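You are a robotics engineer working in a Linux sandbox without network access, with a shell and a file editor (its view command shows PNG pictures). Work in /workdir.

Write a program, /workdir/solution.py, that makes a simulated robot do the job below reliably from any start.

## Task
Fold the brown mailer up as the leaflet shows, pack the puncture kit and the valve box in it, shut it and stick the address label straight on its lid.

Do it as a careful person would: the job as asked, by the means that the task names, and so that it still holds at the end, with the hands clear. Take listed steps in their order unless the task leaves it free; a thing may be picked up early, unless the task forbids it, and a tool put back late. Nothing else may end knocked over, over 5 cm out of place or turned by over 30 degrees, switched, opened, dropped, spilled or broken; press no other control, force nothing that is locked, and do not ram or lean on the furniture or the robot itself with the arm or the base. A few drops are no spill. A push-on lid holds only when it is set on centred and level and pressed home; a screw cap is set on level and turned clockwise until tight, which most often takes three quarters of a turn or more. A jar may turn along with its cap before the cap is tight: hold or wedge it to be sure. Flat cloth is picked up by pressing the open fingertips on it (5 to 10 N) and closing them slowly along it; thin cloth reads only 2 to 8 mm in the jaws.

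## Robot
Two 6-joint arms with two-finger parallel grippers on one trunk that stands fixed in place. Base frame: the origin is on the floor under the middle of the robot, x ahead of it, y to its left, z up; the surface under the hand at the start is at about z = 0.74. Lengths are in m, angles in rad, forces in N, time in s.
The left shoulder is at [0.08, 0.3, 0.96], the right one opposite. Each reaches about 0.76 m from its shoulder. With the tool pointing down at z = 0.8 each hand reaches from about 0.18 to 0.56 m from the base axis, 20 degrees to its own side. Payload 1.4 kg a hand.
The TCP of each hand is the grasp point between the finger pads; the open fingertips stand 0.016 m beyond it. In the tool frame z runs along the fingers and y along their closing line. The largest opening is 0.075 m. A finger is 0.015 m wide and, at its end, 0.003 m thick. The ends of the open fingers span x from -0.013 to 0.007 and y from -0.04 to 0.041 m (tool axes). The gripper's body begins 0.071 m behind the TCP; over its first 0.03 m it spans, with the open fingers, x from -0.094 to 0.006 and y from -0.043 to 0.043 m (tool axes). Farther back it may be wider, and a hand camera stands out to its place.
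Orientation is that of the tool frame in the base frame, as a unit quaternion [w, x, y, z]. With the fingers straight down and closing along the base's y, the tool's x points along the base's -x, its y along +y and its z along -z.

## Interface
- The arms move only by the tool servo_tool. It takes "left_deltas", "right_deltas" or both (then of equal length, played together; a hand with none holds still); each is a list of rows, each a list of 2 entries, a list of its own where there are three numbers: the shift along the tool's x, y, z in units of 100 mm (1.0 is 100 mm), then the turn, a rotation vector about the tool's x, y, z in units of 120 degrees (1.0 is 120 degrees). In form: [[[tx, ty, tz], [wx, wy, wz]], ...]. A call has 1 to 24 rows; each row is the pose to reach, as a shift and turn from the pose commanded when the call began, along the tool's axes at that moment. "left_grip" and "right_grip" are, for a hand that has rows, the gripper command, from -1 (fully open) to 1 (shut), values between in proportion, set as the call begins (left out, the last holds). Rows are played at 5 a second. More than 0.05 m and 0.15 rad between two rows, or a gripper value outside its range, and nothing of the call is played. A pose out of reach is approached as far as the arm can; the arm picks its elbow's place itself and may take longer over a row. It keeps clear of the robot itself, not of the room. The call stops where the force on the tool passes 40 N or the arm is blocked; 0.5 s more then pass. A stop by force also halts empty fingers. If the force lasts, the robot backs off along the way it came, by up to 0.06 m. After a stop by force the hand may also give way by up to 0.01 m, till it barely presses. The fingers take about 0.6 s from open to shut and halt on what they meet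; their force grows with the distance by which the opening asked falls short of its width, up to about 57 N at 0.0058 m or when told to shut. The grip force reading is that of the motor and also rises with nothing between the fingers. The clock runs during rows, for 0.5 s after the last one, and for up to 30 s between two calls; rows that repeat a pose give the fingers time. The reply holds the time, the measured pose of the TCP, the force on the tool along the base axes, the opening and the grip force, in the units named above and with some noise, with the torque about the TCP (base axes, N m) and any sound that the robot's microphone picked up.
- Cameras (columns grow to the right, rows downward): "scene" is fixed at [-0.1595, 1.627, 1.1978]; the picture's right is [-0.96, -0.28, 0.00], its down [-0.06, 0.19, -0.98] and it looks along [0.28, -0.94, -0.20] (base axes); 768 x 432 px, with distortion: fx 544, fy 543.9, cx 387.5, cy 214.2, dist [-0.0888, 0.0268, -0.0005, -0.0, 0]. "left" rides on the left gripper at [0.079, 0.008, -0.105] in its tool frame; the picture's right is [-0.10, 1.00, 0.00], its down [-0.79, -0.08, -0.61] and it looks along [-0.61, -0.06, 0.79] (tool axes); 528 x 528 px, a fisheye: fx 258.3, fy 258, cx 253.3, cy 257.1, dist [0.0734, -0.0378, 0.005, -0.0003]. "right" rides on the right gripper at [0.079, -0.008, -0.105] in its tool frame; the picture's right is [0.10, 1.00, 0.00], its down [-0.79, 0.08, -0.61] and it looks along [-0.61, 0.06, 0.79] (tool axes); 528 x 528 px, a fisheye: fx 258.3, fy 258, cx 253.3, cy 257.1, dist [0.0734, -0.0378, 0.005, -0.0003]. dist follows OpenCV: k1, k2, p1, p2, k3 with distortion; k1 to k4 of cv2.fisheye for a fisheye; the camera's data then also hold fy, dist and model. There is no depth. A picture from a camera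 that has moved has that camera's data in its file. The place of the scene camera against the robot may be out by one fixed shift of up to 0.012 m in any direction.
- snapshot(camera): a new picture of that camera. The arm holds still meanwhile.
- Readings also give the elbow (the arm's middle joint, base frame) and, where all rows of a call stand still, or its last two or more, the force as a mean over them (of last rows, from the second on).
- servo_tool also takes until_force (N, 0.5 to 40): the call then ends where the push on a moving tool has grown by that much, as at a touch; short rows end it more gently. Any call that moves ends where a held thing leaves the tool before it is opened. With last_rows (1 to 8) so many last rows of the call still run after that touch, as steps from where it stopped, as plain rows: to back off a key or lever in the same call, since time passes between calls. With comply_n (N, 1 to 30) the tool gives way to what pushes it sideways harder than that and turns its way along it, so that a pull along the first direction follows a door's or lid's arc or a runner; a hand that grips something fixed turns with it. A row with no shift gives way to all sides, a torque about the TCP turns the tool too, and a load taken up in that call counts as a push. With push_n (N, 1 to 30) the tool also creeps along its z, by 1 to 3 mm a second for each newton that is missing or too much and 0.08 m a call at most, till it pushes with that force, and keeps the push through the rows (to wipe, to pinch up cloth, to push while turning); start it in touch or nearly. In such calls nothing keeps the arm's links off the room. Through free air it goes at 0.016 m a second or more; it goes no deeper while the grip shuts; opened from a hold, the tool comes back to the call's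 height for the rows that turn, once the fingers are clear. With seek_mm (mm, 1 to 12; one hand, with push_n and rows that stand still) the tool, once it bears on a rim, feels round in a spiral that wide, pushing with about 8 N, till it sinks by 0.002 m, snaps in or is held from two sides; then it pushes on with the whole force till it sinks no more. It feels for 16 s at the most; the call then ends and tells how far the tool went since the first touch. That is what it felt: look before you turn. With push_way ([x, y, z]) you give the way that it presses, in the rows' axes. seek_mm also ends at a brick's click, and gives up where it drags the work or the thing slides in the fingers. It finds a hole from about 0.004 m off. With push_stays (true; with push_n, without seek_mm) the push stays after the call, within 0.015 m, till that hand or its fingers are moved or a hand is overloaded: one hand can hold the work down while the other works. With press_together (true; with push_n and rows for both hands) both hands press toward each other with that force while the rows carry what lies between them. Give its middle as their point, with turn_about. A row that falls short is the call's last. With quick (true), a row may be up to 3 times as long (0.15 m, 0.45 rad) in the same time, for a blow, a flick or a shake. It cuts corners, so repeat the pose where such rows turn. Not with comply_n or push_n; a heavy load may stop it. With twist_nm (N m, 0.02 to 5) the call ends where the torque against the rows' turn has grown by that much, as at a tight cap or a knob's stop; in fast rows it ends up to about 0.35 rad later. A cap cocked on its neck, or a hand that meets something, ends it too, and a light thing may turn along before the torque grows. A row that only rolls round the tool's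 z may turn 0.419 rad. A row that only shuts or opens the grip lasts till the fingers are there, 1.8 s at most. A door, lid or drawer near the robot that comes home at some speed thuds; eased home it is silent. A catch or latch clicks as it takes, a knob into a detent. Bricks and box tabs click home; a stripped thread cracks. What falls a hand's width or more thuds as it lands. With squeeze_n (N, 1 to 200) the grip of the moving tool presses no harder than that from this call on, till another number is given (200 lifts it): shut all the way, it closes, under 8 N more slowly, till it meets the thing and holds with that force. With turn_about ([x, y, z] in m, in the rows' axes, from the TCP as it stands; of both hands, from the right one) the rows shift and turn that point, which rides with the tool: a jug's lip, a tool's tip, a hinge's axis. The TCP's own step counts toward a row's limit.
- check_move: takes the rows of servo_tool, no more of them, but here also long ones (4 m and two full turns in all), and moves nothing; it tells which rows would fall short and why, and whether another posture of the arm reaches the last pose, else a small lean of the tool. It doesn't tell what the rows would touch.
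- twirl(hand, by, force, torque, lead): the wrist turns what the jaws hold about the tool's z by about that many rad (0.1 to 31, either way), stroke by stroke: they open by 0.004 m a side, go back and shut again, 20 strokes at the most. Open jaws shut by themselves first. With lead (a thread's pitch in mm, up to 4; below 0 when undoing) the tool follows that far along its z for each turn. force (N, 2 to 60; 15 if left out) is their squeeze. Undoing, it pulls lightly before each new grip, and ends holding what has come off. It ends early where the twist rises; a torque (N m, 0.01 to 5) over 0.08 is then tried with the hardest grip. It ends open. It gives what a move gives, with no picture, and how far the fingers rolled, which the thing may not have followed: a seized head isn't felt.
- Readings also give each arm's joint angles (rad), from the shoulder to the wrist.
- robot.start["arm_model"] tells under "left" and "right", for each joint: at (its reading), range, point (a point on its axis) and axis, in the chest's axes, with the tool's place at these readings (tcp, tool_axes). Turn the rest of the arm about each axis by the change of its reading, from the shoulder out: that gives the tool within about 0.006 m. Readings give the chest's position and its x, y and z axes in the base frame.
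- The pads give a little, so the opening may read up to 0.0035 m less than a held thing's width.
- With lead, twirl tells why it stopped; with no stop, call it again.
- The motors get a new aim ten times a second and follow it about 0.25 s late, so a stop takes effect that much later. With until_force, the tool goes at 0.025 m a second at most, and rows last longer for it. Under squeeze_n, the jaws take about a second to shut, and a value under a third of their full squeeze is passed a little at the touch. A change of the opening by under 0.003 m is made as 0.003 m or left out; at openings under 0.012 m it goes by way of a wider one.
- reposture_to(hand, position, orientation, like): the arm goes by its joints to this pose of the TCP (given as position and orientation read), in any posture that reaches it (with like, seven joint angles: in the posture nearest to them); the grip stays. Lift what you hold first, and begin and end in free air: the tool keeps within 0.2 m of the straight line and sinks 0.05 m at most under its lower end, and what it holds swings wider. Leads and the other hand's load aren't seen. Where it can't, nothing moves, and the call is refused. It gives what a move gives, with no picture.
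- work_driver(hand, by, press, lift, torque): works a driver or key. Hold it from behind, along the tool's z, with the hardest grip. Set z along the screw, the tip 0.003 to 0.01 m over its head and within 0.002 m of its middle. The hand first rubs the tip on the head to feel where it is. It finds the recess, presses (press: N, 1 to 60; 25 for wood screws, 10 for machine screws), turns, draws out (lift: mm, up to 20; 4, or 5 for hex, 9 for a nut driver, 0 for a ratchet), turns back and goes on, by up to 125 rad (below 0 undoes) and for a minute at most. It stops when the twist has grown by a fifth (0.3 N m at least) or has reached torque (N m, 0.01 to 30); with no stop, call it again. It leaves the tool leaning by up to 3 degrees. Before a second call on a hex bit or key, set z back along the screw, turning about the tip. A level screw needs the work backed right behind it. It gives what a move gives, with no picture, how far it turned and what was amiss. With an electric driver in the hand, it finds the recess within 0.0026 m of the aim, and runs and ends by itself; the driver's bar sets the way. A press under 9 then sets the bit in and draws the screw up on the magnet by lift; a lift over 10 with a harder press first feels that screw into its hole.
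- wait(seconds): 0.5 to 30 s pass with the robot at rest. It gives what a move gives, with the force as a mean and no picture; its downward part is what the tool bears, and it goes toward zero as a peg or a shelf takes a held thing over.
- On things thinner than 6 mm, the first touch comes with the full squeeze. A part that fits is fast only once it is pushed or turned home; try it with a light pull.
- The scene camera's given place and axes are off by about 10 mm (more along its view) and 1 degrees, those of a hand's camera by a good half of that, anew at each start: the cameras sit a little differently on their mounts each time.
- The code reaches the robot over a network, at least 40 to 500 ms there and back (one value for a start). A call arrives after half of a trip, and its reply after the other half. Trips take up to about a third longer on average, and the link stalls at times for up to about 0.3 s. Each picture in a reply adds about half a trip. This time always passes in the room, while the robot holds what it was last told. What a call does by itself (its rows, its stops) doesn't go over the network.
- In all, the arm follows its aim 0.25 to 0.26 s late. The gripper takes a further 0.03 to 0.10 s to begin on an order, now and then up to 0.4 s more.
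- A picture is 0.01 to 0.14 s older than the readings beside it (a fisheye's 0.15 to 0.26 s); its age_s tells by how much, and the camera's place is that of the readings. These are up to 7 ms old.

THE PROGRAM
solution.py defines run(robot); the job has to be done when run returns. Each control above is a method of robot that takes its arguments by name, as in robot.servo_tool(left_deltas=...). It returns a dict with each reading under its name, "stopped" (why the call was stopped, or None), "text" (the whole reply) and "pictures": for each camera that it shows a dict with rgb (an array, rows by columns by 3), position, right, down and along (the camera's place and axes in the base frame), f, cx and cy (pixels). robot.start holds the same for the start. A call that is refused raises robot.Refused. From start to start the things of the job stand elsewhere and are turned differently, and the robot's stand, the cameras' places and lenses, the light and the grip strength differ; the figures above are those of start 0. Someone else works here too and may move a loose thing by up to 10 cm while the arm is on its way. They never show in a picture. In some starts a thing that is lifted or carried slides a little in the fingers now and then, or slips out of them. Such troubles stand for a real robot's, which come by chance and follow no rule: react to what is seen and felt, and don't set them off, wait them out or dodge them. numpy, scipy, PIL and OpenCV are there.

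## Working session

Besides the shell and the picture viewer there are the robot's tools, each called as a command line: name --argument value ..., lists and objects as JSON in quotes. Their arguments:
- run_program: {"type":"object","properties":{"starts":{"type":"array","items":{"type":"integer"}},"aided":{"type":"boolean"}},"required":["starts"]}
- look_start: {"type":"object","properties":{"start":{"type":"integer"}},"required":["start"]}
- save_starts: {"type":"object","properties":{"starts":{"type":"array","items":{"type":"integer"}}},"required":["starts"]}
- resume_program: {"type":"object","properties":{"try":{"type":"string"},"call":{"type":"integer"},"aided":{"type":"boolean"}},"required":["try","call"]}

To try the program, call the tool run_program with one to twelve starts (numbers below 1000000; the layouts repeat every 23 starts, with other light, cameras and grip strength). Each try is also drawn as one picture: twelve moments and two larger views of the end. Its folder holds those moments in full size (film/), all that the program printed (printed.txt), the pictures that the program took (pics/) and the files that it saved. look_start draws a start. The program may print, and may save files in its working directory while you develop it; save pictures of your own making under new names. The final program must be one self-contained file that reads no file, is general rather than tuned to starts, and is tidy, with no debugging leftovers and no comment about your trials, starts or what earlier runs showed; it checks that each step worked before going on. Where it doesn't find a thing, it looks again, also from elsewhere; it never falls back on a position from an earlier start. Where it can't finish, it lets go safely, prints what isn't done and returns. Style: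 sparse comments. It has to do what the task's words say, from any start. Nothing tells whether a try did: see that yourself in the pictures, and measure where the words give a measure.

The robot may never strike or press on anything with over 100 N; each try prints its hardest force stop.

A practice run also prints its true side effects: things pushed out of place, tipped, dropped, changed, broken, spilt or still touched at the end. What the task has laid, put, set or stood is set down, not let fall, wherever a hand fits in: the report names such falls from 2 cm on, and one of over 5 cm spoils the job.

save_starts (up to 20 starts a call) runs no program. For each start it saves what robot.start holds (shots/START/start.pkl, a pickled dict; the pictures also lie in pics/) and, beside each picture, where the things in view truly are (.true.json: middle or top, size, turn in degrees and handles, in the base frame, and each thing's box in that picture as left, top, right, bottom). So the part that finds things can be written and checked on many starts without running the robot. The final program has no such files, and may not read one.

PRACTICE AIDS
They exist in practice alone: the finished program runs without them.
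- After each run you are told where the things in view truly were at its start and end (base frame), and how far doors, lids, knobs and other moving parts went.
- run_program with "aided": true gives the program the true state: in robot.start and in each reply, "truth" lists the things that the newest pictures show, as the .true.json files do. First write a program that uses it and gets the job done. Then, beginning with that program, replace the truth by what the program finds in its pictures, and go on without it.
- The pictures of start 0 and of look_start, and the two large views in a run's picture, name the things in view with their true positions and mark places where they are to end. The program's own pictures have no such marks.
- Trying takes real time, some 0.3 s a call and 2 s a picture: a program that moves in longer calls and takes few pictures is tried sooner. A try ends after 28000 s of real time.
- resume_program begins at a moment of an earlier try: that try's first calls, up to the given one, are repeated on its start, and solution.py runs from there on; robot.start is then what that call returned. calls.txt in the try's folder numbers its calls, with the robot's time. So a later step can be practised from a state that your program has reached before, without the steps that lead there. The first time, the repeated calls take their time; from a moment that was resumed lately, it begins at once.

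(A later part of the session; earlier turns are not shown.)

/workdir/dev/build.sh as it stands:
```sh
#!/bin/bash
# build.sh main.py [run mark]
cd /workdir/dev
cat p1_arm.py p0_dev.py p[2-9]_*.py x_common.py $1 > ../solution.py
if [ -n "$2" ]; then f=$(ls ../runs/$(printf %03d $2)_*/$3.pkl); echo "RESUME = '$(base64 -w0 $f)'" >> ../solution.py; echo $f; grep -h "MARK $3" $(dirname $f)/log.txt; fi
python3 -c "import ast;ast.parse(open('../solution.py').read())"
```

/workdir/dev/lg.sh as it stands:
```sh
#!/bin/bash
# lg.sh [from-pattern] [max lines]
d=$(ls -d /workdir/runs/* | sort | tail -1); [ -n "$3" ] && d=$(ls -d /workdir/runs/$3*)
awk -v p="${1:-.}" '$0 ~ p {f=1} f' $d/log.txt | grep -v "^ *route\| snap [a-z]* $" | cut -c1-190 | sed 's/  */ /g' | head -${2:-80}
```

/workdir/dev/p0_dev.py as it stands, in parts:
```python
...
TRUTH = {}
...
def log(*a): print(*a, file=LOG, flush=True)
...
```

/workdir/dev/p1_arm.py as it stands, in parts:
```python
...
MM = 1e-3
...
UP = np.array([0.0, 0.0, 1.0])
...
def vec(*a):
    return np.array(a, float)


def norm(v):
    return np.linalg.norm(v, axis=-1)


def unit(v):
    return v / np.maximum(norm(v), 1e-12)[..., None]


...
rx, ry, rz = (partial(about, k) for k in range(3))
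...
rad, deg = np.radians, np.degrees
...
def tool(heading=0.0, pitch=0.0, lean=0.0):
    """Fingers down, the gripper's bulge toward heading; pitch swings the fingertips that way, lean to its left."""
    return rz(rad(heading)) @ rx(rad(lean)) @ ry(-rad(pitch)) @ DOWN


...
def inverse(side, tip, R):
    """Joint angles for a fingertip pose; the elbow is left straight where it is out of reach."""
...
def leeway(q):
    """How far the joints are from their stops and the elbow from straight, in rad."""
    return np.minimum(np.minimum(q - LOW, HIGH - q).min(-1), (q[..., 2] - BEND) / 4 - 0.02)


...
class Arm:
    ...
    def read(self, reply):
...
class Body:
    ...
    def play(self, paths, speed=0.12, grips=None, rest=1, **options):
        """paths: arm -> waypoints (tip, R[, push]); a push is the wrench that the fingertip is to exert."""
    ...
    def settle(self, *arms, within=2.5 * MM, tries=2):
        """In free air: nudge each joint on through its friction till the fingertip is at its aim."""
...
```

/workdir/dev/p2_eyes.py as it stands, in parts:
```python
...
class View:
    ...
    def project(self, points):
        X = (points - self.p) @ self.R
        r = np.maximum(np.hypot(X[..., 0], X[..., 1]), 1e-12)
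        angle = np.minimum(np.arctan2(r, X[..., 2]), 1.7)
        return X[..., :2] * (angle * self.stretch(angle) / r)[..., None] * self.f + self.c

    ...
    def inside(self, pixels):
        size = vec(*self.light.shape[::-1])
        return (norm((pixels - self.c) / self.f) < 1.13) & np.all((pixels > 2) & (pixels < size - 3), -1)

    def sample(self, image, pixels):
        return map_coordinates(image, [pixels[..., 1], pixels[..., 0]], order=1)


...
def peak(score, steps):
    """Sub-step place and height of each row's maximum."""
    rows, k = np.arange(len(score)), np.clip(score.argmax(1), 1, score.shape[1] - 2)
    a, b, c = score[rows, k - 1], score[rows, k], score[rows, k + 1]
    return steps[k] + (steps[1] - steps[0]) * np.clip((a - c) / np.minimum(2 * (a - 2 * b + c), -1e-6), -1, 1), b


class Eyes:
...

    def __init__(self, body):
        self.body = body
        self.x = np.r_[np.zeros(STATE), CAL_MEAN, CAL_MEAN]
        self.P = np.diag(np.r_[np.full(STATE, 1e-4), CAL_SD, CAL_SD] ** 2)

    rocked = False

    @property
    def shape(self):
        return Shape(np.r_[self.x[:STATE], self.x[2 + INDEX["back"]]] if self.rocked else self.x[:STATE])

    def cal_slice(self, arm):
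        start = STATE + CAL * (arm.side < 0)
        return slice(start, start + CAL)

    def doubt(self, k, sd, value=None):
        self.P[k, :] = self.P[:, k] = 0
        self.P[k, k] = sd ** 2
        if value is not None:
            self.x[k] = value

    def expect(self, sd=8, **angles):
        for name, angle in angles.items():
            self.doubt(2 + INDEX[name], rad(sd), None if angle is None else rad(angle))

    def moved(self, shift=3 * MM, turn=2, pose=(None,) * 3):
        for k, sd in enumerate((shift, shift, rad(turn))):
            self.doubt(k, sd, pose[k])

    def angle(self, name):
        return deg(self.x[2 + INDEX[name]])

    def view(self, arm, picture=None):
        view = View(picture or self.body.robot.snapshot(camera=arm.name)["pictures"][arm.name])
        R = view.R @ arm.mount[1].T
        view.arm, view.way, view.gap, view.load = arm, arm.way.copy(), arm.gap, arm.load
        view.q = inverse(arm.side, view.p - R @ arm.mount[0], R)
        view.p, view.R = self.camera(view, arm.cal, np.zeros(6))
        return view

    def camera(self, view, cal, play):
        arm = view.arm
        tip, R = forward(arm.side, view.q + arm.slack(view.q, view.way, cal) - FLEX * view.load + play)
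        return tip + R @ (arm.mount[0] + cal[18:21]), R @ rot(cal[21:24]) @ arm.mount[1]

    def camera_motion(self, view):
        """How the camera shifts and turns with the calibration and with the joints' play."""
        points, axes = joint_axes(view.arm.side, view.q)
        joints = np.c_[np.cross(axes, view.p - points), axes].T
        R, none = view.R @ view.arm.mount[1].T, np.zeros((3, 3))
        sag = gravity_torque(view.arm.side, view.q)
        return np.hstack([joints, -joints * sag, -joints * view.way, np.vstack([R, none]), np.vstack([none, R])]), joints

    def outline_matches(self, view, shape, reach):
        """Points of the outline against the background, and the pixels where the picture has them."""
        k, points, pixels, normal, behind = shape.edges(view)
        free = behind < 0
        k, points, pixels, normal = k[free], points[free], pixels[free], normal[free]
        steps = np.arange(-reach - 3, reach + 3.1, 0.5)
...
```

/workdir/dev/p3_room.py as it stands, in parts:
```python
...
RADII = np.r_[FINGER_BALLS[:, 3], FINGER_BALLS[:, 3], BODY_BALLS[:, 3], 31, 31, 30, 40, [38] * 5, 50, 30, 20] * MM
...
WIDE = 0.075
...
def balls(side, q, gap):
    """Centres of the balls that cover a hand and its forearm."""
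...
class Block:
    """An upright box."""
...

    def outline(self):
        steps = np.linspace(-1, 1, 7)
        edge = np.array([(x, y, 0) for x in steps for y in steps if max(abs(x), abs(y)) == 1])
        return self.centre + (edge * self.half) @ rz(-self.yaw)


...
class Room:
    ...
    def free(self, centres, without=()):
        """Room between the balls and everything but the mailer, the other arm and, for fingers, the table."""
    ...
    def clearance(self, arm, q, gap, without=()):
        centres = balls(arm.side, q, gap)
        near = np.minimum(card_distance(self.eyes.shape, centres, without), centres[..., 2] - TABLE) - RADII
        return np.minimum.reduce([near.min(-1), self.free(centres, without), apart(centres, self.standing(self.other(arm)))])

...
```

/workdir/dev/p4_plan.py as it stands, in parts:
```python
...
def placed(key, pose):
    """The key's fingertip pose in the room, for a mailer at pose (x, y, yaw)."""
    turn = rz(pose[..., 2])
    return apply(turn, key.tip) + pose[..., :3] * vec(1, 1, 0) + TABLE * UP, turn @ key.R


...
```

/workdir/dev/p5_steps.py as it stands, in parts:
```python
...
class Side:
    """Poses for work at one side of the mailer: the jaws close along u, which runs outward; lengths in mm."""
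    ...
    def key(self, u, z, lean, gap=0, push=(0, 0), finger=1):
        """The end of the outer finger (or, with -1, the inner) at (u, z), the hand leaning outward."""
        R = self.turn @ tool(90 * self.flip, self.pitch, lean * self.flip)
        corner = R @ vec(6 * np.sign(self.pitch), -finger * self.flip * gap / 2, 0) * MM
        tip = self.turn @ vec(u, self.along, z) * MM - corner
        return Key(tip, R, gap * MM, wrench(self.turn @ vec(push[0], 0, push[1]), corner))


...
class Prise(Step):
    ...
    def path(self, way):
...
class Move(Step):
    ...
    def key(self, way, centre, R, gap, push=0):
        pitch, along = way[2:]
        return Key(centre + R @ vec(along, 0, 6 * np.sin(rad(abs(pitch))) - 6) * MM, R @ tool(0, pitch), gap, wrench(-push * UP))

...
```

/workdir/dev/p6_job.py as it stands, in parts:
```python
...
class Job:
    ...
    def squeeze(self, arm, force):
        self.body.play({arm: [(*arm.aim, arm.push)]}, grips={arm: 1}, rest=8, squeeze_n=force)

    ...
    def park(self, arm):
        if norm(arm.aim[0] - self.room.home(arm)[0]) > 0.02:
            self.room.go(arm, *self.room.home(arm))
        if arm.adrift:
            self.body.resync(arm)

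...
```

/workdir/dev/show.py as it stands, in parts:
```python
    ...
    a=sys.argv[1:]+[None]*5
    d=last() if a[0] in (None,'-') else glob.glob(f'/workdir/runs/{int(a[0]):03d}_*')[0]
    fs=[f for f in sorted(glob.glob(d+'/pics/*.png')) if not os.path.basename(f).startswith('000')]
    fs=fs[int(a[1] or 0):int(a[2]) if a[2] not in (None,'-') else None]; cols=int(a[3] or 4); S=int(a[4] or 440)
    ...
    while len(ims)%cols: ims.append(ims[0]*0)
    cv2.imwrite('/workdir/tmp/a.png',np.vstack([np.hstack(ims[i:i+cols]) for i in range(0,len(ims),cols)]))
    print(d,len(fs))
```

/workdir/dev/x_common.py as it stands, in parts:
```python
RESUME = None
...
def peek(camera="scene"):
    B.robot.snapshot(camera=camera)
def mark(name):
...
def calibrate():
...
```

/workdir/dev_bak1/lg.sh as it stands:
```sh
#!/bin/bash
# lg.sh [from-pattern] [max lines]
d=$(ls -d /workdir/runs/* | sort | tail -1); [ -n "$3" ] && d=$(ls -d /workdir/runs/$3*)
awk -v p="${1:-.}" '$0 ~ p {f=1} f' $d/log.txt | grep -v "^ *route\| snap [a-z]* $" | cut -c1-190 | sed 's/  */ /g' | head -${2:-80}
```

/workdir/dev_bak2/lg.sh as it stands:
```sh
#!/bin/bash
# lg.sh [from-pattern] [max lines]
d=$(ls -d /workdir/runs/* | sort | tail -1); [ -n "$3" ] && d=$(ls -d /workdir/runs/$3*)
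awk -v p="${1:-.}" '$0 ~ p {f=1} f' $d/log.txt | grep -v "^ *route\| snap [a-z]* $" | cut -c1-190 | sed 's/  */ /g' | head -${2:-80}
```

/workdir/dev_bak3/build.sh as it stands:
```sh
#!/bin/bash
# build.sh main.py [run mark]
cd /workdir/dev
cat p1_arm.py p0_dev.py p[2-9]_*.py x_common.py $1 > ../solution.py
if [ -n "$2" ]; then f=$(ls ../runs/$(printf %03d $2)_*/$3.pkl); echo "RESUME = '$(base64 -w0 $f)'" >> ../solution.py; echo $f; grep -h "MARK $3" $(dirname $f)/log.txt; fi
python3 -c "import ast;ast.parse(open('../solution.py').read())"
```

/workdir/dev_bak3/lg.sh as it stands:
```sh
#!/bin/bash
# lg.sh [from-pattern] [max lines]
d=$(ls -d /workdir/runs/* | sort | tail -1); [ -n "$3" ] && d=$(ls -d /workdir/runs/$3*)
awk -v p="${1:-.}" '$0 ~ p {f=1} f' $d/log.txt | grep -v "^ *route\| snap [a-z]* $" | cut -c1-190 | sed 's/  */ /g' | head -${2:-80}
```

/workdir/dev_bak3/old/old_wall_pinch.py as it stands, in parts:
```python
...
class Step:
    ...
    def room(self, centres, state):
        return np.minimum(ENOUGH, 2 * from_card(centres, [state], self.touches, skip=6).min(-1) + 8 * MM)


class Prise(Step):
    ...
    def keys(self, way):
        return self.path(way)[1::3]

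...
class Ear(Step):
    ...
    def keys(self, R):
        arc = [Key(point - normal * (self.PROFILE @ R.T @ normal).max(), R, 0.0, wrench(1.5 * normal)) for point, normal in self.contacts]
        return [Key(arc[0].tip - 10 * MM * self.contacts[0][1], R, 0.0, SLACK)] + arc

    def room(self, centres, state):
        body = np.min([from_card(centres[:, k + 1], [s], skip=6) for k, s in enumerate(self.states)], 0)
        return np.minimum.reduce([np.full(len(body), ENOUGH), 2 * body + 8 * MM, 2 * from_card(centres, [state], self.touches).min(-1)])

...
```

```bash
cd /workdir/dev; ./lg.sh "MARK cal" 60 057 | cut -c1-170; cat > pics.py <<'E'
# pics.py run cam [crop x0,y0,x1,y1|-] [first] [last] [cols] [width]
import sys,glob,cv2,numpy as np,os
a=sys.argv[1:]+[None]*7
d=sorted(glob.glob('/workdir/runs/*'))[-1] if a[0]=='-' else glob.glob(f'/workdir/runs/{int(a[0]):03d}_*')[0]
fs=[f for f in sorted(glob.glob(d+'/pics/*.png'),key=lambda f:int(os.path.basename(f).split('_')[0])) if any(c in f for c in a[1].split(','))]
fs=fs[int(a[3] or 0):int(a[4]) if a[4] not in (None,'-') else None]; cols=int(a[5] or 5); W=int(a[6] or 310); ims=[]
for f in fs:
    im=cv2.imread(f)
    if 'scene' not in f: im=im[::-1,::-1]
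    if a[2] not in (None,'-'): x0,y0,x1,y1=map(int,a[2].split(',')); im=im[y0:y1,x0:x1]
    im=cv2.resize(im,(W,W*im.shape[0]//im.shape[1]),interpolation=cv2.INTER_CUBIC if W>im.shape[1] else cv2.INTER_AREA); cv2.putText(im,os.path.basename(f)[:-4],(3,14),0,0.45,(0,255,255),1); ims.append(im)
while len(ims)%cols: ims.append(ims[0]*0)
cv2.imwrite('/workdir/tmp/'+os.environ.get('O','a')+'.png',np.vstack([np.hstack(ims[i:i+cols]) for i in range(0,len(ims),cols)])); print(d,len(fs))
E
python3 pics.py - left 120,120,420,420 -10; O=b python3 pics.py - right 120,150,420,450 -10
```

```text
MARK cal 19
(np.float64(0.9900892721984524), array([ 0.4, -0.1, 0.8]), array([[-0.7, 0.7, -0.1],
 [ 0.5, 0.4, -0.8],
 [-0.5, -0.6, -0.6]]))
20 l [206.3 178.7 94.4] e [-1. 1.7 1.2] F [-1. -0. -0.] g 74.9/0 
21 r [291.1 226.4 115.3] e [ 0.7 -1.2 -2.2] F [ 0. -0. 1.] g 30.1/0 
22 r [290.8 227.2 116.2] e [ 0.4 -0.4 -1.3] F [-0. 0. -2.] g 30.1/0 
 label {'centre': [0.512, -0.208, 0.815], 'size': [0.076, 0.114, 0.0], 'yaw': -69.0, 'tilt': 0, 'foot_top_z': [0.814, 0.816]}
26 r [287.9 232.4 92.5] e [ 1.4 0.2 -0. ] F [1. 0. 1.] g 30.1/0 
 label {'centre': [0.512, -0.208, 0.815], 'size': [0.076, 0.114, 0.0], 'yaw': -69.0, 'tilt': 0, 'foot_top_z': [0.814, 0.816]}
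30 r [281.2 238.2 77.6] e [-0.2 -0.1 6.1] F [ 2. -4. 3.] g 30.1/0 
31 r [278.4 241.1 77.5] e [-3. 2.8 6. ] F [ 1. -3. 4.] g 30.1/0 w[0.9 1.2 0.3] 
32 r [278.1 242.1 77.4] e [-3.3 3.8 5.9] F [ 2. -4. 5.] g 30.1/0 
 label {'centre': [0.512, -0.208, 0.815], 'size': [0.076, 0.114, 0.0], 'yaw': -69.0, 'tilt': 0, 'foot_top_z': [0.814, 0.816]}
MARK under 35
36 r [276. 246.5 84.3] e [-0.3 2. 0.8] F [ 0. -2. 0.] g 30.1/0 
 label {'centre': [0.512, -0.208, 0.815], 'size': [0.076, 0.114, 0.0], 'yaw': -69.0, 'tilt': 0, 'foot_top_z': [0.814, 0.816]}
40 r [276.3 246.9 84. ] e [0. 2.5 0.5] F [ 1. -0. 0.] g 0.0/0 
 label {'centre': [0.512, -0.208, 0.815], 'size': [0.076, 0.114, 0.0], 'yaw': -69.0, 'tilt': 0, 'foot_top_z': [0.814, 0.816]}
MARK held 43
44 r [281.5 238.8 88.3] e [ 0.7 -0.3 -6.7] F [-1. 1. -2.] g 0.0/0 
 label {'centre': [0.512, -0.208, 0.815], 'size': [0.076, 0.114, 0.0], 'yaw': -69.0, 'tilt': 0, 'foot_top_z': [0.814, 0.816]}
48 r [271.5 251. 118.2] e [ 0.4 0.4 -6.8] F [ 1. -0. -1.] g 0.0/0 
 label {'centre': [0.512, -0.208, 0.815], 'size': [0.076, 0.114, 0.0], 'yaw': -69.0, 'tilt': 0, 'foot_top_z': [0.814, 0.816]}
52 r [259.3 266.4 154.6] e [ 1. 0.5 -5.4] F [ 1. -2. -1.] g 0.0/0 
 label {'centre': [0.512, -0.208, 0.815], 'size': [0.076, 0.114, 0.0], 'yaw': -69.0, 'tilt': 0, 'foot_top_z': [0.814, 0.816]}
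56 r [249. 277.7 194.3] e [ 0.4 0.3 -5.7] F [ 1. -3. -1.] g 0.0/0 
 label {'centre': [0.512, -0.208, 0.815], 'size': [0.076, 0.114, 0.0], 'yaw': -69.0, 'tilt': 0, 'foot_top_z': [0.814, 0.816]}
60 r [248.6 278.6 221.1] e [-0.1 1.2 -8.9] F [-0. -1. -2.] g 0.0/0 
 label {'centre': [0.512, -0.208, 0.815], 'size': [0.076, 0.114, 0.0], 'yaw': -69.0, 'tilt': 0, 'foot_top_z': [0.814, 0.816]}
MARK up 63
/workdir/runs/057_start6 10
/workdir/runs/057_start6 10
```

View /workdir/tmp/a.png

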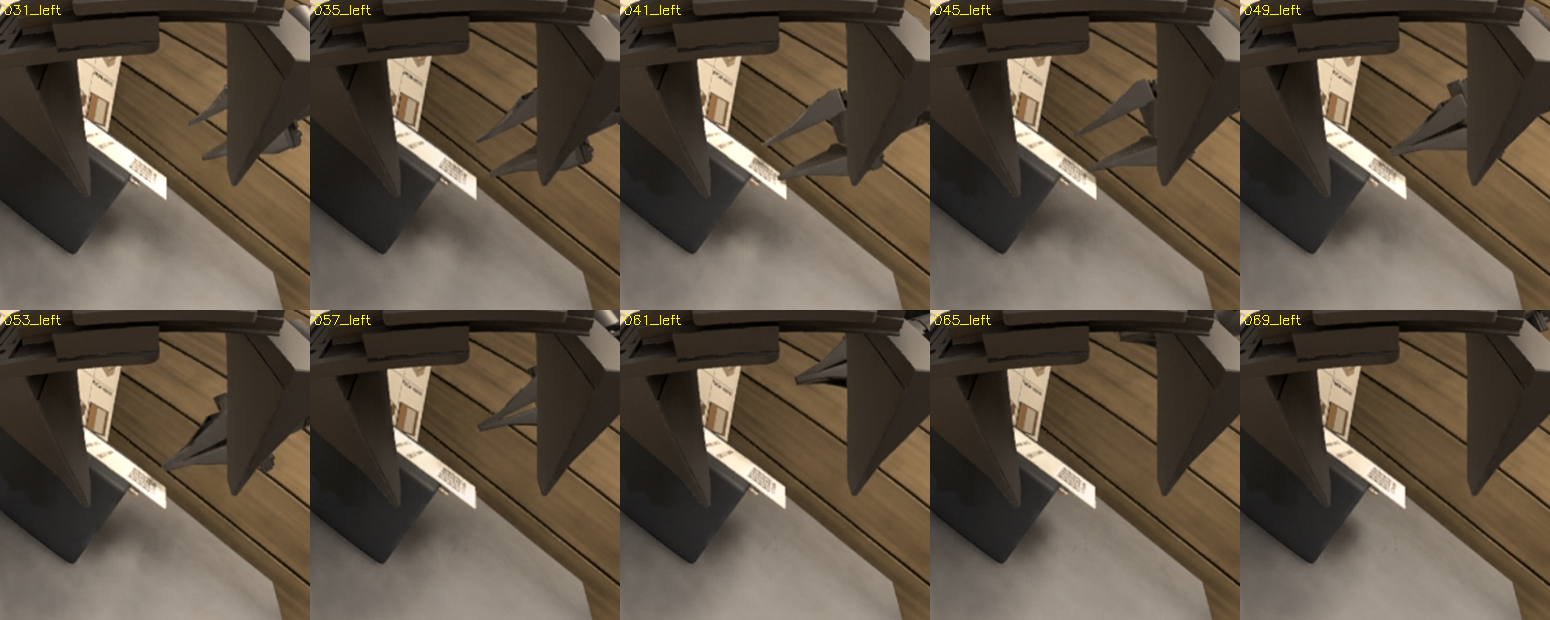

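View /workdir/tmp/b.png

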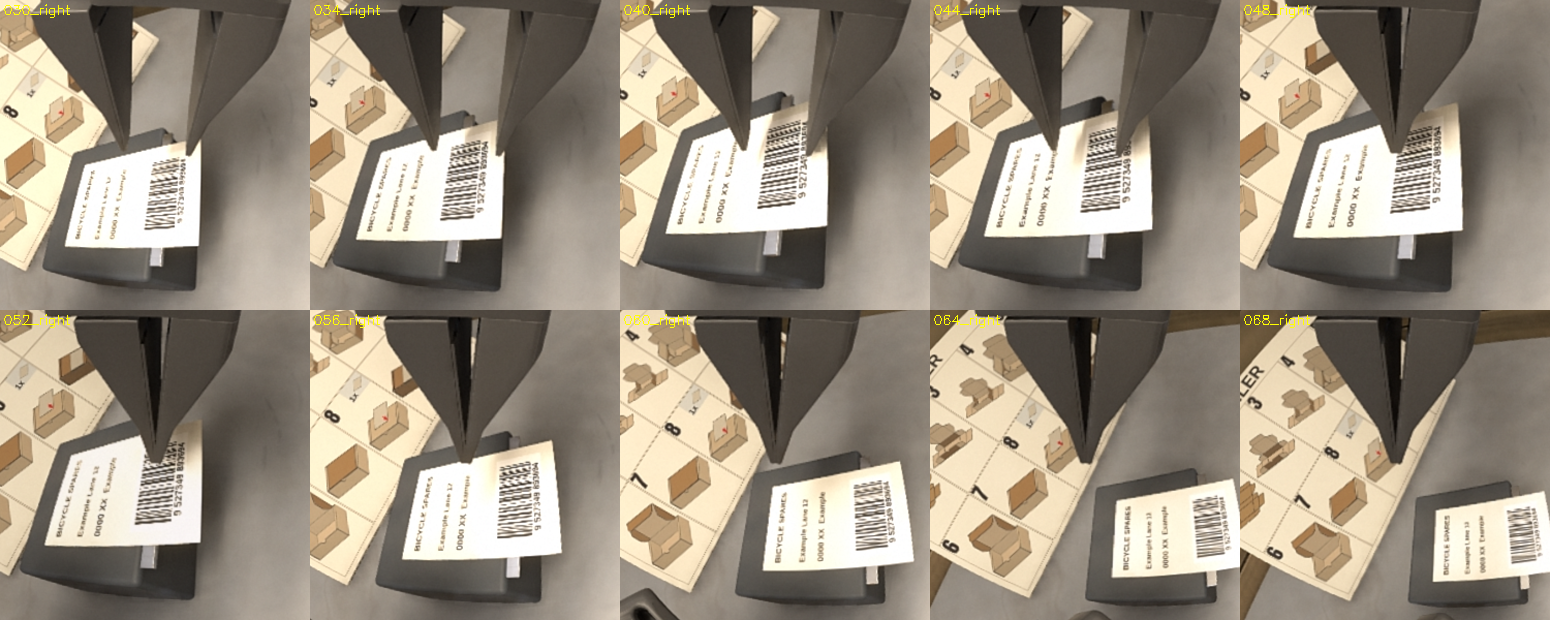

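```bash
cd /workdir/dev; cat vis0.py | head -70; python3 pics.py 53 left,right - 0 - 6 260
```

```text
from geo import *
from scipy.ndimage import map_coordinates
def ex(w): return Rot.from_rotvec(w).as_matrix()
HALF=[(0,-106.5),(7,-109.5),(10,-116.5),(80,-116.5),(80,-114.8),(111,-112.8),(136.7,-100.5),(136.7,-64),(138.3,-61.5),(138.3,-59.5),(198,-56.5),(198,-45),(200.3,-42),(200.3,-22),(198,-19),(198,19),(200.3,22),(200.3,42),(198,45),(198,56.5),(138.3,59.5),(138.3,61.5),(136.7,64),(136.7,100.5),(111,112.8),(80,114.8),(73,120),(82,124),(94,132.3),(106.8,149),(117.8,170),(118,213),(73,229),(68,236),(68,266),(62.3,278.4),(50,283.8),(0,283.8)]
def outline(half=HALF):
    P=np.array(half+[(-x,y) for x,y in half[-2:0:-1]],float)
    polys=[P]+[np.array([(sx*76.5+a*2,sy*32+b*12.5) for a,b in ((1,1),(1,-1),(-1,-1),(-1,1))]) for sx in (1,-1) for sy in (1,-1)][:0]
    pts=[];nr=[]
    for P in polys:
        for a,b in zip(P,np.roll(P,-1,0)):
            L=np.linalg.norm(b-a)
            if L<12: continue
            n=int(L/4); t=(b-a)/L
            for k in range(n): pts.append(a+(b-a)*(k+.5)/n); nr.append([t[1],-t[0]])
    return np.array(pts)*1e-3,np.array(nr)
def fitcam(im,cam,o,yaw,half=HALF,ret=False):
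    pts,nr=outline(half); Rm=Rz(yaw)
    P0=np.c_[pts,np.zeros(len(pts))]@Rm.T+[o[0],o[1],0.74]; N=np.c_[nr,np.zeros(len(nr))]@Rm.T; T=np.cross(N,[0,0,1])
    f=cv2.GaussianBlur(im.astype(np.float32),(0,0),0.7); br=f[...,2]-f[...,0]; lum=f.mean(2)
    p0,R0=cam.p.copy(),cam.R.copy(); x=np.zeros(6)
    def setx(x): cam.p=p0+x[:3]; cam.R=ex(x[3:])@R0
    for L in (30,25,16,10,6,4,3,3):
        setx(x)
        P=P0+np.where(((cam.p-P0)*N).sum(1)>0,0,0.003)[:,None]*[0,0,1]
        uv=cam.proj(P); t=cam.proj(P+T*1e-3)-uv; n=np.c_[t[:,1],-t[:,0]]; n/=np.linalg.norm(n,axis=1)[:,None]
        n*=np.sign(((cam.proj(P+N*1e-3)-uv)*n).sum(1))[:,None]
        s=np.arange(-L-3,L+3.1,0.5); S=uv[:,None]+n[:,None]*s[None,:,None]
        B=map_coordinates(br,[S[...,1],S[...,0]],order=1); Y=map_coordinates(lum,[S[...,1],S[...,0]],order=1)
        g=B[:,4:-8]-B[:,8:-4]; g=np.where((Y[:,12:]>0.5*Y[:,:-12])&(B[:,:-12]/(Y[:,:-12]+1)>0.3)&(Y[:,:-12]>80),g,0)
        k=np.clip(g.argmax(1),1,g.shape[1]-2); i=np.arange(len(k)); a,b,c=g[i,k-1],g[i,k],g[i,k+1]
        d=s[k+6]+0.25*np.clip((a-c)/np.minimum(a-2*b+c,-1e-6),-2,2)
        ok=(b>15)&(np.linalg.norm(uv-cam.c,axis=1)<285)&(uv.min(1)>4)&(uv.max(1)<523)
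        tgt=uv+n*d[:,None]
        for it in range(4):
            def res(x): setx(x); return ((cam.proj(P[ok])-tgt[ok])*n[ok]).sum(1)
            r=res(x); J=np.array([(res(x+np.eye(6)[j]*1e-5)-r)/1e-5 for j in range(6)]).T
            w=1/(1+(r/max(0.5,L/6))**2); pr=np.diag([1/0.01**2]*3+[1/0.05**2]*3)*(L/3)**2
            H=J.T@(J*w[:,None])+pr; x=x-np.linalg.solve(H,J.T@(w*r)+pr@x)
        r=res(x)
    return x,ok.sum(),np.median(np.abs(r)),np.sqrt(np.diag(np.linalg.inv(H))),H
if __name__=='__main__':
    import glob
    acc=np.zeros((1400,1400,3)); cnt=np.zeros((1400,1400,1)); data={}
    for run in ('006_start10','006_start4'):
        st,rec=pickle.load(open(f'../runs/{run}/rec.pkl','rb')); data[run]=[]
        for c,r,cmd,rd in rec:
            if not c: continue
            pic=r['pictures'][c]; im=pic['rgb'][...,::-1]; cam=Cam(pic); c0=Cam(pic)
            m=[t for t in r['truth'] if t['name']=='brown mailer'][0]
            piv={t['name'][13:]:np.array(t['pivot']) for t in r['truth'] if 'pivot' in t}
            x,n,med,sd,H=fitcam(im,cam,m['centre'],m['yaw'])
            data[run].append((c,rd,c0,cam,H,n,med,m))
            if run=='006_start10': print(c,n,round(med,2),np.round(x[:3]*1e3,1),np.round(np.degrees(x[3:]),1),np.round(sd[:3]*1e3,1))
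            if n>150 and med<0.6:
                k=0.0003; R=Rz(m['yaw']); o=np.r_[m['centre'][:2],0.743]
                w=warp(im,cam,o+R@[-0.21,0.295,0],R@[k,0,0],R@[0,-k,0],1400,1400).astype(float)
                X,Y=np.meshgrid(np.arange(1400)*k-0.21,0.295-np.arange(1400)*k); P=np.stack([X,Y,0*X],-1)@R.T+o; D=np.linalg.norm(P-cam.p,axis=2)
                wt=(cv2.erode((w.mean(2)>75).astype(np.uint8),np.ones((15,15)))|cv2.morphologyEx((w.mean(2)>75).astype(np.uint8),cv2.MORPH_CLOSE,np.ones((25,25)))*0)*((cam.p[2]-0.74)/D**2)**4+1e-6
                acc+=w*wt[...,None]; cnt+=wt[...,None]
    pickle.dump(data,open('../tmp/cams.pkl','wb'))
    w=(acc/cnt); w=np.clip(w+1.5*(w-cv2.GaussianBlur(w,(0,0),6)),0,255).astype(np.uint8); cv2.imwrite('../tmp/blank.png',w)
    for x in range(-200,201,20): cv2.line(w,(int((x+210)/.3),0),(int((x+210)/.3),12),(255,0,0),1)
    pts,_=outline()
    for p in pts:
        if p[0]>0: cv2.circle(w,(int(round((p[0]+.21)/.0003)),int(round((.295-p[1])/.0003))),1,(0,0,255),-1)
    cv2.imwrite('../tmp/a.png',w)
/workdir/runs/053_start13 19
```

View /workdir/tmp/a.png

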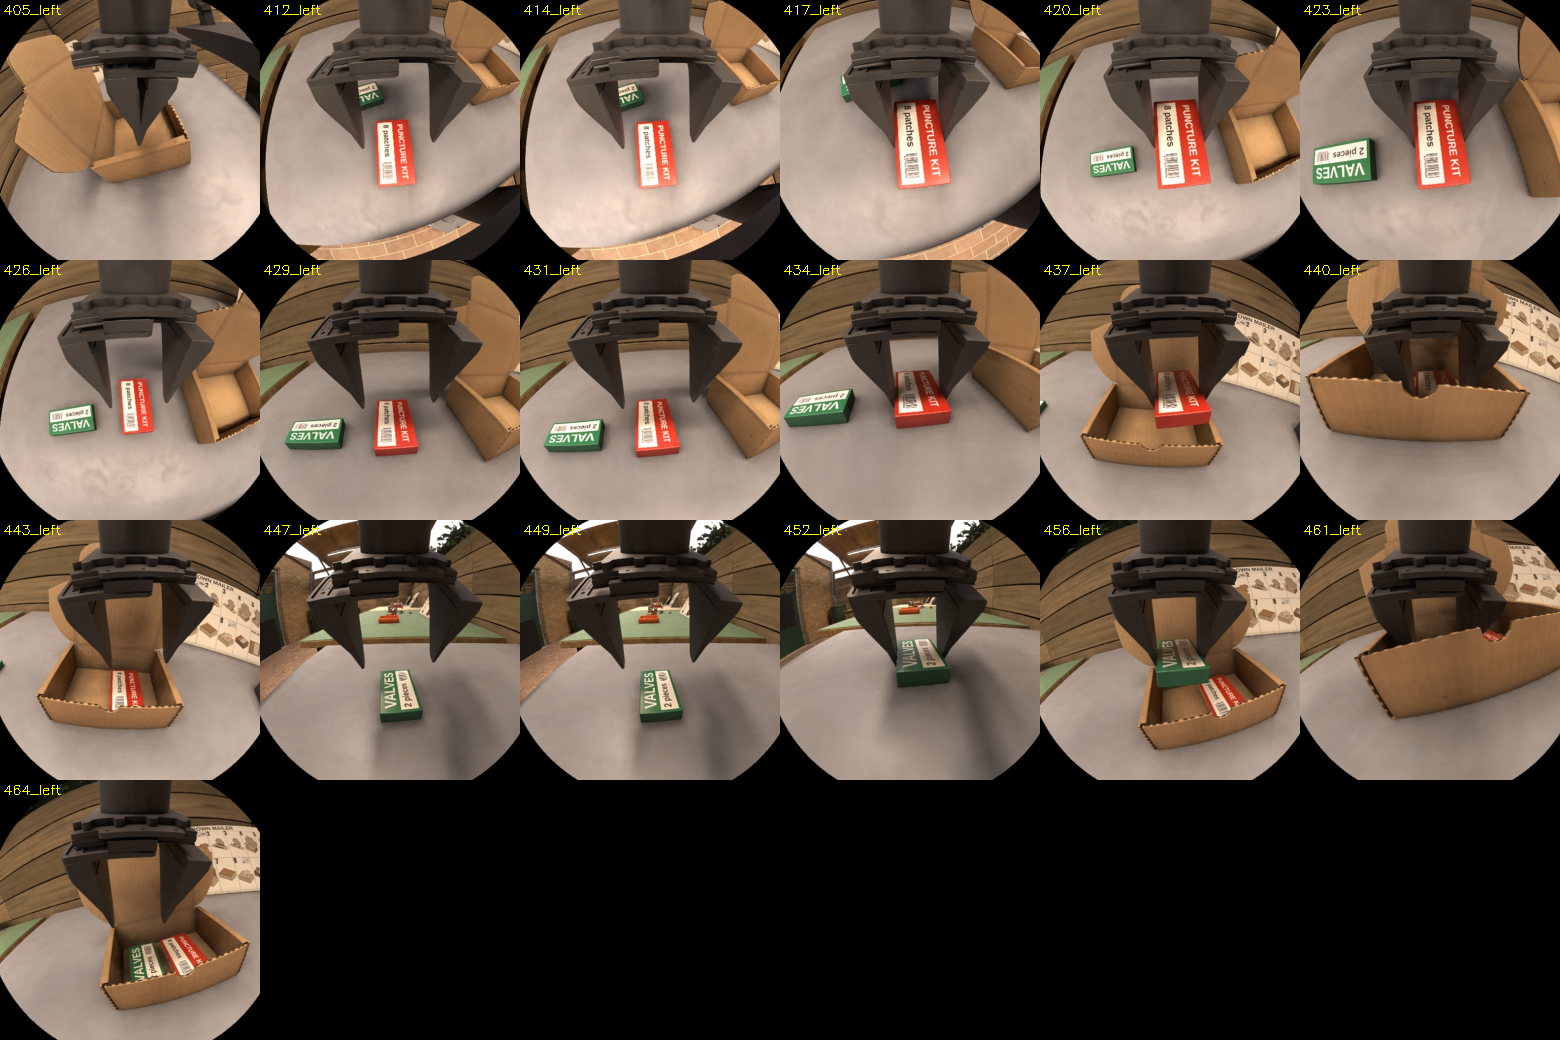

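```bash
cd /workdir/dev; python3 - <<'E'
s=open('p3_room.py').read()
s=s.replace('''    def outline(self):
        steps = np.linspace(-1, 1, 7)''','''    @property
    def pose(self):
        return np.r_[self.centre[:2], self.yaw]

    def silhouette(self, eye):
        """Points on the outline as seen from eye, in the block's axes, and the way that each edge runs."""
        facing = (eye - self.centre) @ rz(self.yaw) * vec([1], [-1]) > self.half
        points, ways = [], []
        for k, a, b in product(range(3), (0, 1), (0, 1)):
            i, j = (k + 1) % 3, (k + 2) % 3
            if facing[a, i] != facing[b, j]:
                for t in np.linspace(-0.85, 0.85, int(self.half[k] / (2 * MM))):
                    points.append(np.roll((t, 1 - 2 * a, 1 - 2 * b), k) * self.half)
                    ways.append(np.eye(3)[k])
        return np.array(points), np.array(ways)

    def trace(self, view, image, least, reaches=(16, 10, 6, 4, 3), height_sd=0.3 * MM):
        """Move the block so that its outline lies where the image falls off. Gives the share of it that matches."""
        start = np.r_[self.centre, self.yaw]
        x, info = start.copy(), np.diag(vec(0.03, 0.03, height_sd, 0.5) ** -2)
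        for reach in reaches:
            local, ways = self.silhouette(view.p)

            def pixels(x, ahead=0):
                return view.project(x[:3] + (local + ahead * ways) @ rz(-x[3]))

            normal = unit((pixels(x, MM) - pixels(x)) @ rz(1.571)[:2, :2])
            normal *= np.sign(((pixels(x) - view.project(x[:3])) * normal).sum(1))[:, None]
            steps = np.arange(-reach - 2, reach + 2.1, 0.5)
            line = view.sample(image, pixels(x)[:, None] + normal[:, None] * steps[None, :, None])
            score = (line[:, 1:-5] - line[:, 5:-1]) / 2 + (line[:, :-6] - line[:, 6:]) / 2
            offset, height = peak(score * np.exp(-0.5 * (steps[3:-3] / (1.5 * reach)) ** 2), steps[3:-3])
            target = pixels(x) + normal * offset[:, None]
            seen = view.inside(pixels(x)) & ~view.hidden(x[:3] + local @ rz(-x[3]))
            for _ in range(3):
                error = ((pixels(x) - target) * normal).sum(1)
                J = np.transpose([((pixels(x + d) - target) * normal).sum(1) - error for d in np.eye(4) * 1e-5]) / 1e-5
                weight = seen * (height > least) / (1 + (4 * error / reach) ** 2) / (reach / 2) ** 2
                x -= np.linalg.solve(info + J.T @ (J * weight[:, None]), info @ (x - start) + J.T @ (weight * error))
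            self.centre, self.yaw = x[:3].copy(), x[3]
        return np.mean(seen & (height > least) & (np.abs(error) < 1.3))

    def outline(self):
        steps = np.linspace(-1, 1, 7)''')
open('p3_room.py','w').write(s)
s=open('p2_eyes.py').read()
s=s.replace('''    def sample(self, image, pixels):''','''    def hidden(self, points):
        """Whether an arm is in the way."""
        centres, radii = self.arms
        rays = unit(points - self.p)
        along = np.clip(rays @ (centres - self.p).T, 0, norm(points - self.p)[..., None])
        return (norm(centres - self.p) ** 2 - 2 * along * (rays @ (centres - self.p).T) + along ** 2 < radii ** 2).any(-1)

    def sample(self, image, pixels):''')
s=s.replace('''        view.p, view.R = self.camera(view, arm.cal, np.zeros(6))
        return view''','''        view.p, view.R = self.camera(view, arm.cal, np.zeros(6))
        centres = np.vstack([balls(a.side, inverse(a.side, *a.pose), a.gap) for a in self.body.arms])
        ahead = norm(centres - view.p) > 0.065
        view.arms = centres[ahead], np.tile(RADII, 2)[ahead] + MM
        return view''')
open('p2_eyes.py','w').write(s)
E
cat > e16.py <<'E'
def lab():
    t = TRUTH["address label"]; turn, shift = J.offset
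    return np.r_[(rz(turn) @ vec(*t["centre"]))[:2] + shift, rad(t["yaw"]) + turn]
def go(arm, keys, speed=0.03, grip=None, **o):
    pose, up = J.label.pose, (J.label.centre[2] - 0.815) * UP
    B.play({arm: [(*placed(k._replace(tip=k.tip + up), pose), k.push @ rz(pose[2]).T) for k in keys]}, speed, {arm: 1 - 2 * keys[0].gap / WIDE if grip is None else grip}, **o)
def see():
    v = E.view(B.right); m = J.label.trace(v, np.log(v.light + 30), 0.2, height_sd=4 * MM)
    log("  seen", m, (J.label.centre - [*lab()[:2], 0.815]) * 1e3, deg(J.label.yaw - lab()[2]))
def shots():
    peek("right"); peek("left"); log("   label", {k: v for k, v in TRUTH["address label"].items() if k not in ("name", "box", "size")})
def main():
    if not RESUME: calibrate(); mark("cal")
    arm, pose = B.right, lab()
    J.label = Block(*pose, (0.076, 0.114, 0), 0.815)
    best = None
    for h, p, l, d in product(range(0, 360, 20), (0, 20, 40), (-40, -20, 0, 20, 40), (0.2, 0.24)):
        R = tool(h, p, l); look = R @ unit(B.left.mount[1][:, 2] - 0.35 * B.left.mount[1][:, 1])
        tip = vec(*pose[:2], 0.83) - rz(pose[2]) @ vec(0, 0.04, 0) - d * look - R @ B.left.mount[0]
        q = inverse(1, tip, R); c = balls(1, q, 0.075)
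        if leeway(q) > 0.1 and (c[:, 2] - RADII).min() > 0.76 and J.room.free(c) > 0.03 and J.room.clearance(B.left, q, 0.075) > 0.01:
            s = look @ rz(pose[2])[:, 0] + 0.3 * R[2, 0]
            if best is None or s > best[0]: best = s, tip, R
    J.park(arm); J.room.go(B.left, *best[1:], 0.075)
    way = Side(-90, FLIP, 0, 0)
    k = lambda u, z, gap=36, lean=30: way.key(u, z, lean, gap)
    J.room.go(arm, *placed(k(68, 110), pose), 0.036); B.settle(arm); see()
    go(arm, [k(66, 85)]); B.settle(arm); see(); shots()
    go(arm, [k(55, 63)]); B.settle(arm, within=MM); see(); shots()
    mark("under")
    for u, z in ((50, 70), (46, 76), (44, 84)):
        go(arm, [k(u, z)]); shots()
    J.squeeze(arm, 5); shots()
    mark("held")
    for u, z in ((35, 105), (20, 135), (5, 165), (-10, 200), (-10, 230)):
        go(arm, [k(u, z, 0)], grip=1); shots()
    mark("up")
FLIP = 1
E
./build.sh e16.py 57 cal
```

```text
../runs/057_start6/cal.pkl
MARK cal 19
```

resume_program --try "runs/057_start6" --call 19 --aided true

```text
start 6: the program ran to its end; ended at 75 s after 40 calls; force stops 0; side effects: spares label is still touched; picture: runs/058_start6/film.png
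truly, at the start (base frame, m): brown mailer middle [0.34, 0.121, 0.741], turned -109.0 degrees; puncture kit middle [0.359, 0.399, 0.748], turned -168.0 degrees; brown mailer inside top [0.344, 0.12, 0.743], turned -109.0 degrees; valve box middle [0.493, 0.376, 0.748], turned 126.0 degrees; address label middle [0.512, -0.208, 0.815], turned -69.0 degrees; brown mailer right outer wall middle [0.304, 0.016, 0.741], turned to 0.0 degrees (shut 90.0, open 0.0); brown mailer right wall top middle [0.294, -0.013, 0.741], turned to 0.0 degrees (shut 90.0, open 0.0); brown mailer right front ear middle [0.223, 0.048, 0.741], turned to -0.0 degrees (shut 90.0, open 0.0); brown mailer right inner wall middle [0.285, -0.042, 0.741], turned to 0.0 degrees (shut 90.0, open 0.0); brown mailer left front ear middle [0.292, 0.251, 0.741], turned to -0.0 degrees (shut 90.0, open 0.0); brown mailer right back ear middle [0.389, -0.009, 0.741], turned to 0.0 degrees (shut 90.0, open 0.0); brown mailer front wall middle [0.256, 0.15, 0.741], turned to 0.0 degrees (shut 90.0, open 0.0); brown mailer left wall top middle [0.386, 0.255, 0.741], turned to 0.0 degrees (shut 90.0, open 0.0); brown mailer left outer wall middle [0.376, 0.226, 0.741], turned to 0.0 degrees (shut 90.0, open 0.0); brown mailer left inner wall middle [0.396, 0.284, 0.741], turned to 0.0 degrees (shut 90.0, open 0.0); brown mailer back wall middle [0.425, 0.092, 0.741], turned to -0.0 degrees (shut 90.0, open 0.0)
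truly, at the end (base frame, m): brown mailer middle [0.34, 0.121, 0.741], turned -109.0 degrees; puncture kit middle [0.359, 0.399, 0.748], turned -168.0 degrees; brown mailer inside top [0.344, 0.12, 0.743], turned -109.0 degrees; valve box middle [0.493, 0.376, 0.748], turned 126.0 degrees; address label middle [0.534, -0.198, 0.935], turned -69.0 degrees; label feeder middle [0.536, -0.198, 0.777], turned -69.0 degrees; brown mailer right lid wing middle [0.479, -0.024, 0.741], turned to 0.0 degrees (shut 90.0, open 0.0); brown mailer right back ear middle [0.389, -0.009, 0.741], turned to 0.0 degrees (shut 90.0, open 0.0); brown mailer right inner wall middle [0.285, -0.042, 0.741], turned to 0.0 degrees (shut 90.0, open 0.0); brown mailer lid middle [0.507, 0.064, 0.741], turned to -0.0 degrees (shut 90.0, open 0.0); brown mailer tuck flap middle [0.586, 0.037, 0.741], turned to -0.0 degrees (shut 90.0, open 0.0); brown mailer right wall top middle [0.294, -0.013, 0.741], turned to 0.0 degrees (shut 90.0, open 0.0); brown mailer right outer wall middle [0.304, 0.016, 0.741], turned to 0.0 degrees (shut 90.0, open 0.0); brown mailer back wall middle [0.425, 0.092, 0.741], turned to -0.0 degrees (shut 90.0, open 0.0); mailer leaflet middle [0.78, -0.287, 0.873], turned -92.0 degrees; brown mailer left lid wing middle [0.538, 0.151, 0.741], turned to 0.0 degrees (shut 90.0, open 0.0)
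truly, parts that move: brown mailer right outer wall turns from 90 (shut) to 0 (open) degrees: 0 at the start, 0 to 0 on the way, 0 at the end; brown mailer right wall top turns from 90 (shut) to 0 (open) degrees: 0 at the start, 0 to 0 on the way, 0 at the end; brown mailer right front ear turns from 90 (shut) to 0 (open) degrees: -0 at the start, -0 to -0 on the way, -0 at the end; brown mailer right inner wall turns from 90 (shut) to 0 (open) degrees: 0 at the start, 0 to 0 on the way, 0 at the end; brown mailer left front ear turns from 90 (shut) to 0 (open) degrees: -0 at the start, -0 to -0 on the way, -0 at the end; brown mailer right back ear turns from 90 (shut) to 0 (open) degrees: 0 at the start, 0 to 0 on the way, 0 at the end; brown mailer front wall turns from 90 (shut) to 0 (open) degrees: 0 at the start, 0 to 0 on the way, 0 at the end; brown mailer left wall top turns from 90 (shut) to 0 (open) degrees: 0 at the start, 0 to 0 on the way, 0 at the end
mark under 32
mark held 44
mark up 59
```

```bash
cd /workdir/dev; ./lg.sh . 60 | cut -c1-170; python3 pics.py - left 60,130,460,500 -11 - 6 260; O=b python3 pics.py - right 120,150,420,450 -11 - 6 260; python3 -c "
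import cv2,numpy as np
cv2.imwrite('/workdir/tmp/a.png',np.vstack([cv2.imread('/workdir/tmp/a.png'),cv2.imread('/workdir/tmp/b.png')]))"
```

```text
20 l [230.9 224.3 141.6] e [-1. -1. 2.2] F [-3. -8. -1.] g 74.9/0 
21 r [288.3 229.2 116.8] e [-0.4 -0.4 -2.2] F [ 1. -1. 0.] g 35.8/0 
 seen 0.9680851063829787 [-6.7 3.2 -5. ] 0.08618975699254937
23 r [287.2 222.9 87.7] e [ 0.8 -0.9 -1.4] F [0. 1. 1.] g 35.8/0 
 seen 0.8829787234042553 [-6. 3.7 -5.3] 0.15664383497511622
 label {'centre': [0.512, -0.208, 0.815], 'yaw': -69.0, 'tilt': 0, 'foot_top_z': [0.814, 0.816]}
27 r [279.5 231.7 65.9] e [ 0.8 -1.1 -0.8] F [ 1. -2. 1.] g 35.8/0 
28 r [277.5 234.3 67.4] e [-1.3 1.5 0.6] F [0. 0. 0.] g 35.8/0 
29 r [279.6 232. 64.7] e [ 0.9 -0.8 -2. ] F [-2. 2. -1.] g 35.8/0 
 seen 0.7872340425531915 [-5.4 3.9 -4.7] -0.22646744838664554
 label {'centre': [0.512, -0.208, 0.815], 'yaw': -69.0, 'tilt': 0, 'foot_top_z': [0.814, 0.816]}
MARK under 32
33 r [275.4 235.7 72.2] e [ 0.4 -1.2 -2.1] F [-0. -1. -3.] g 35.8/0 label=(512, -208, 816, -69, 0)
 label {'centre': [0.512, -0.208, 0.816], 'yaw': -69.0, 'tilt': 0, 'foot_top_z': [0.815, 0.818]}
36 r [273.9 238.3 77.4] e [ 1.5 -1.7 -2.9] F [ 1. -1. -2.] g 35.8/0 label=(512, -207, 820, -69, 0)
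 label {'centre': [0.512, -0.207, 0.82], 'yaw': -69.0, 'tilt': 0, 'foot_top_z': [0.815, 0.825]}
39 r [271.6 241.1 86.9] e [ 0.4 -0.5 -1.4] F [-0. -0. -1.] g 35.8/0 label=(514, -207, 825, -69, 0)
 label {'centre': [0.514, -0.207, 0.825], 'yaw': -69.0, 'tilt': 0, 'foot_top_z': [0.815, 0.835]}
42 r [271.9 241.6 87.8] e [ 0.8 0. -0.4] F [ 1. -1. -0.] g 0.6/4 label=(520, -204, 832, -69, 1)
 label {'centre': [0.52, -0.204, 0.832], 'yaw': -69.0, 'tilt': 1, 'foot_top_z': [0.815, 0.849]}
MARK held 44
45 r [273.9 237.5 100.4] e [-1.5 0.9 0.1] F [-1. 3. -0.] g 0.6/4 label=(513, -205, 838, -69, 19)
 label {'centre': [0.513, -0.205, 0.838], 'yaw': -69.0, 'tilt': 19, 'foot_top_z': [0.815, 0.86]}
48 r [265. 249. 128.6] e [-0.8 0.9 -1.6] F [ 1. 0. -1.] g 0.6/4 label=(523, -203, 853, -69, 41)
 label {'centre': [0.523, -0.203, 0.853], 'yaw': -69.0, 'tilt': 41, 'foot_top_z': [0.815, 0.89]}
51 r [256.9 258.9 156.8] e [ 0.7 -0.7 -3.5] F [ 1. -2. -1.] g 0.6/4 label=(519, -204, 868, -69, 66)
 label {'centre': [0.519, -0.204, 0.868], 'yaw': -69.0, 'tilt': 66, 'foot_top_z': [0.816, 0.919]}
54 r [246.5 271.5 193.5] e [-0. 0.4 -1.8] F [ 1. -3. -1.] g 0.6/4 label=(534, -198, 905, -69, 65)
 label {'centre': [0.534, -0.198, 0.905], 'yaw': -69.0, 'tilt': 65, 'foot_top_z': [0.854, 0.957]}
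57 r [246.3 272. 224.2] e [-0.3 0.8 -1.1] F [-0. 0. -2.] g 0.6/4 label=(534, -198, 935, -69, 66)
 label {'centre': [0.534, -0.198, 0.935], 'yaw': -69.0, 'tilt': 66, 'foot_top_z': [0.884, 0.986]}
MARK up 59
/workdir/runs/058_start6 11
/workdir/runs/058_start6 11
```

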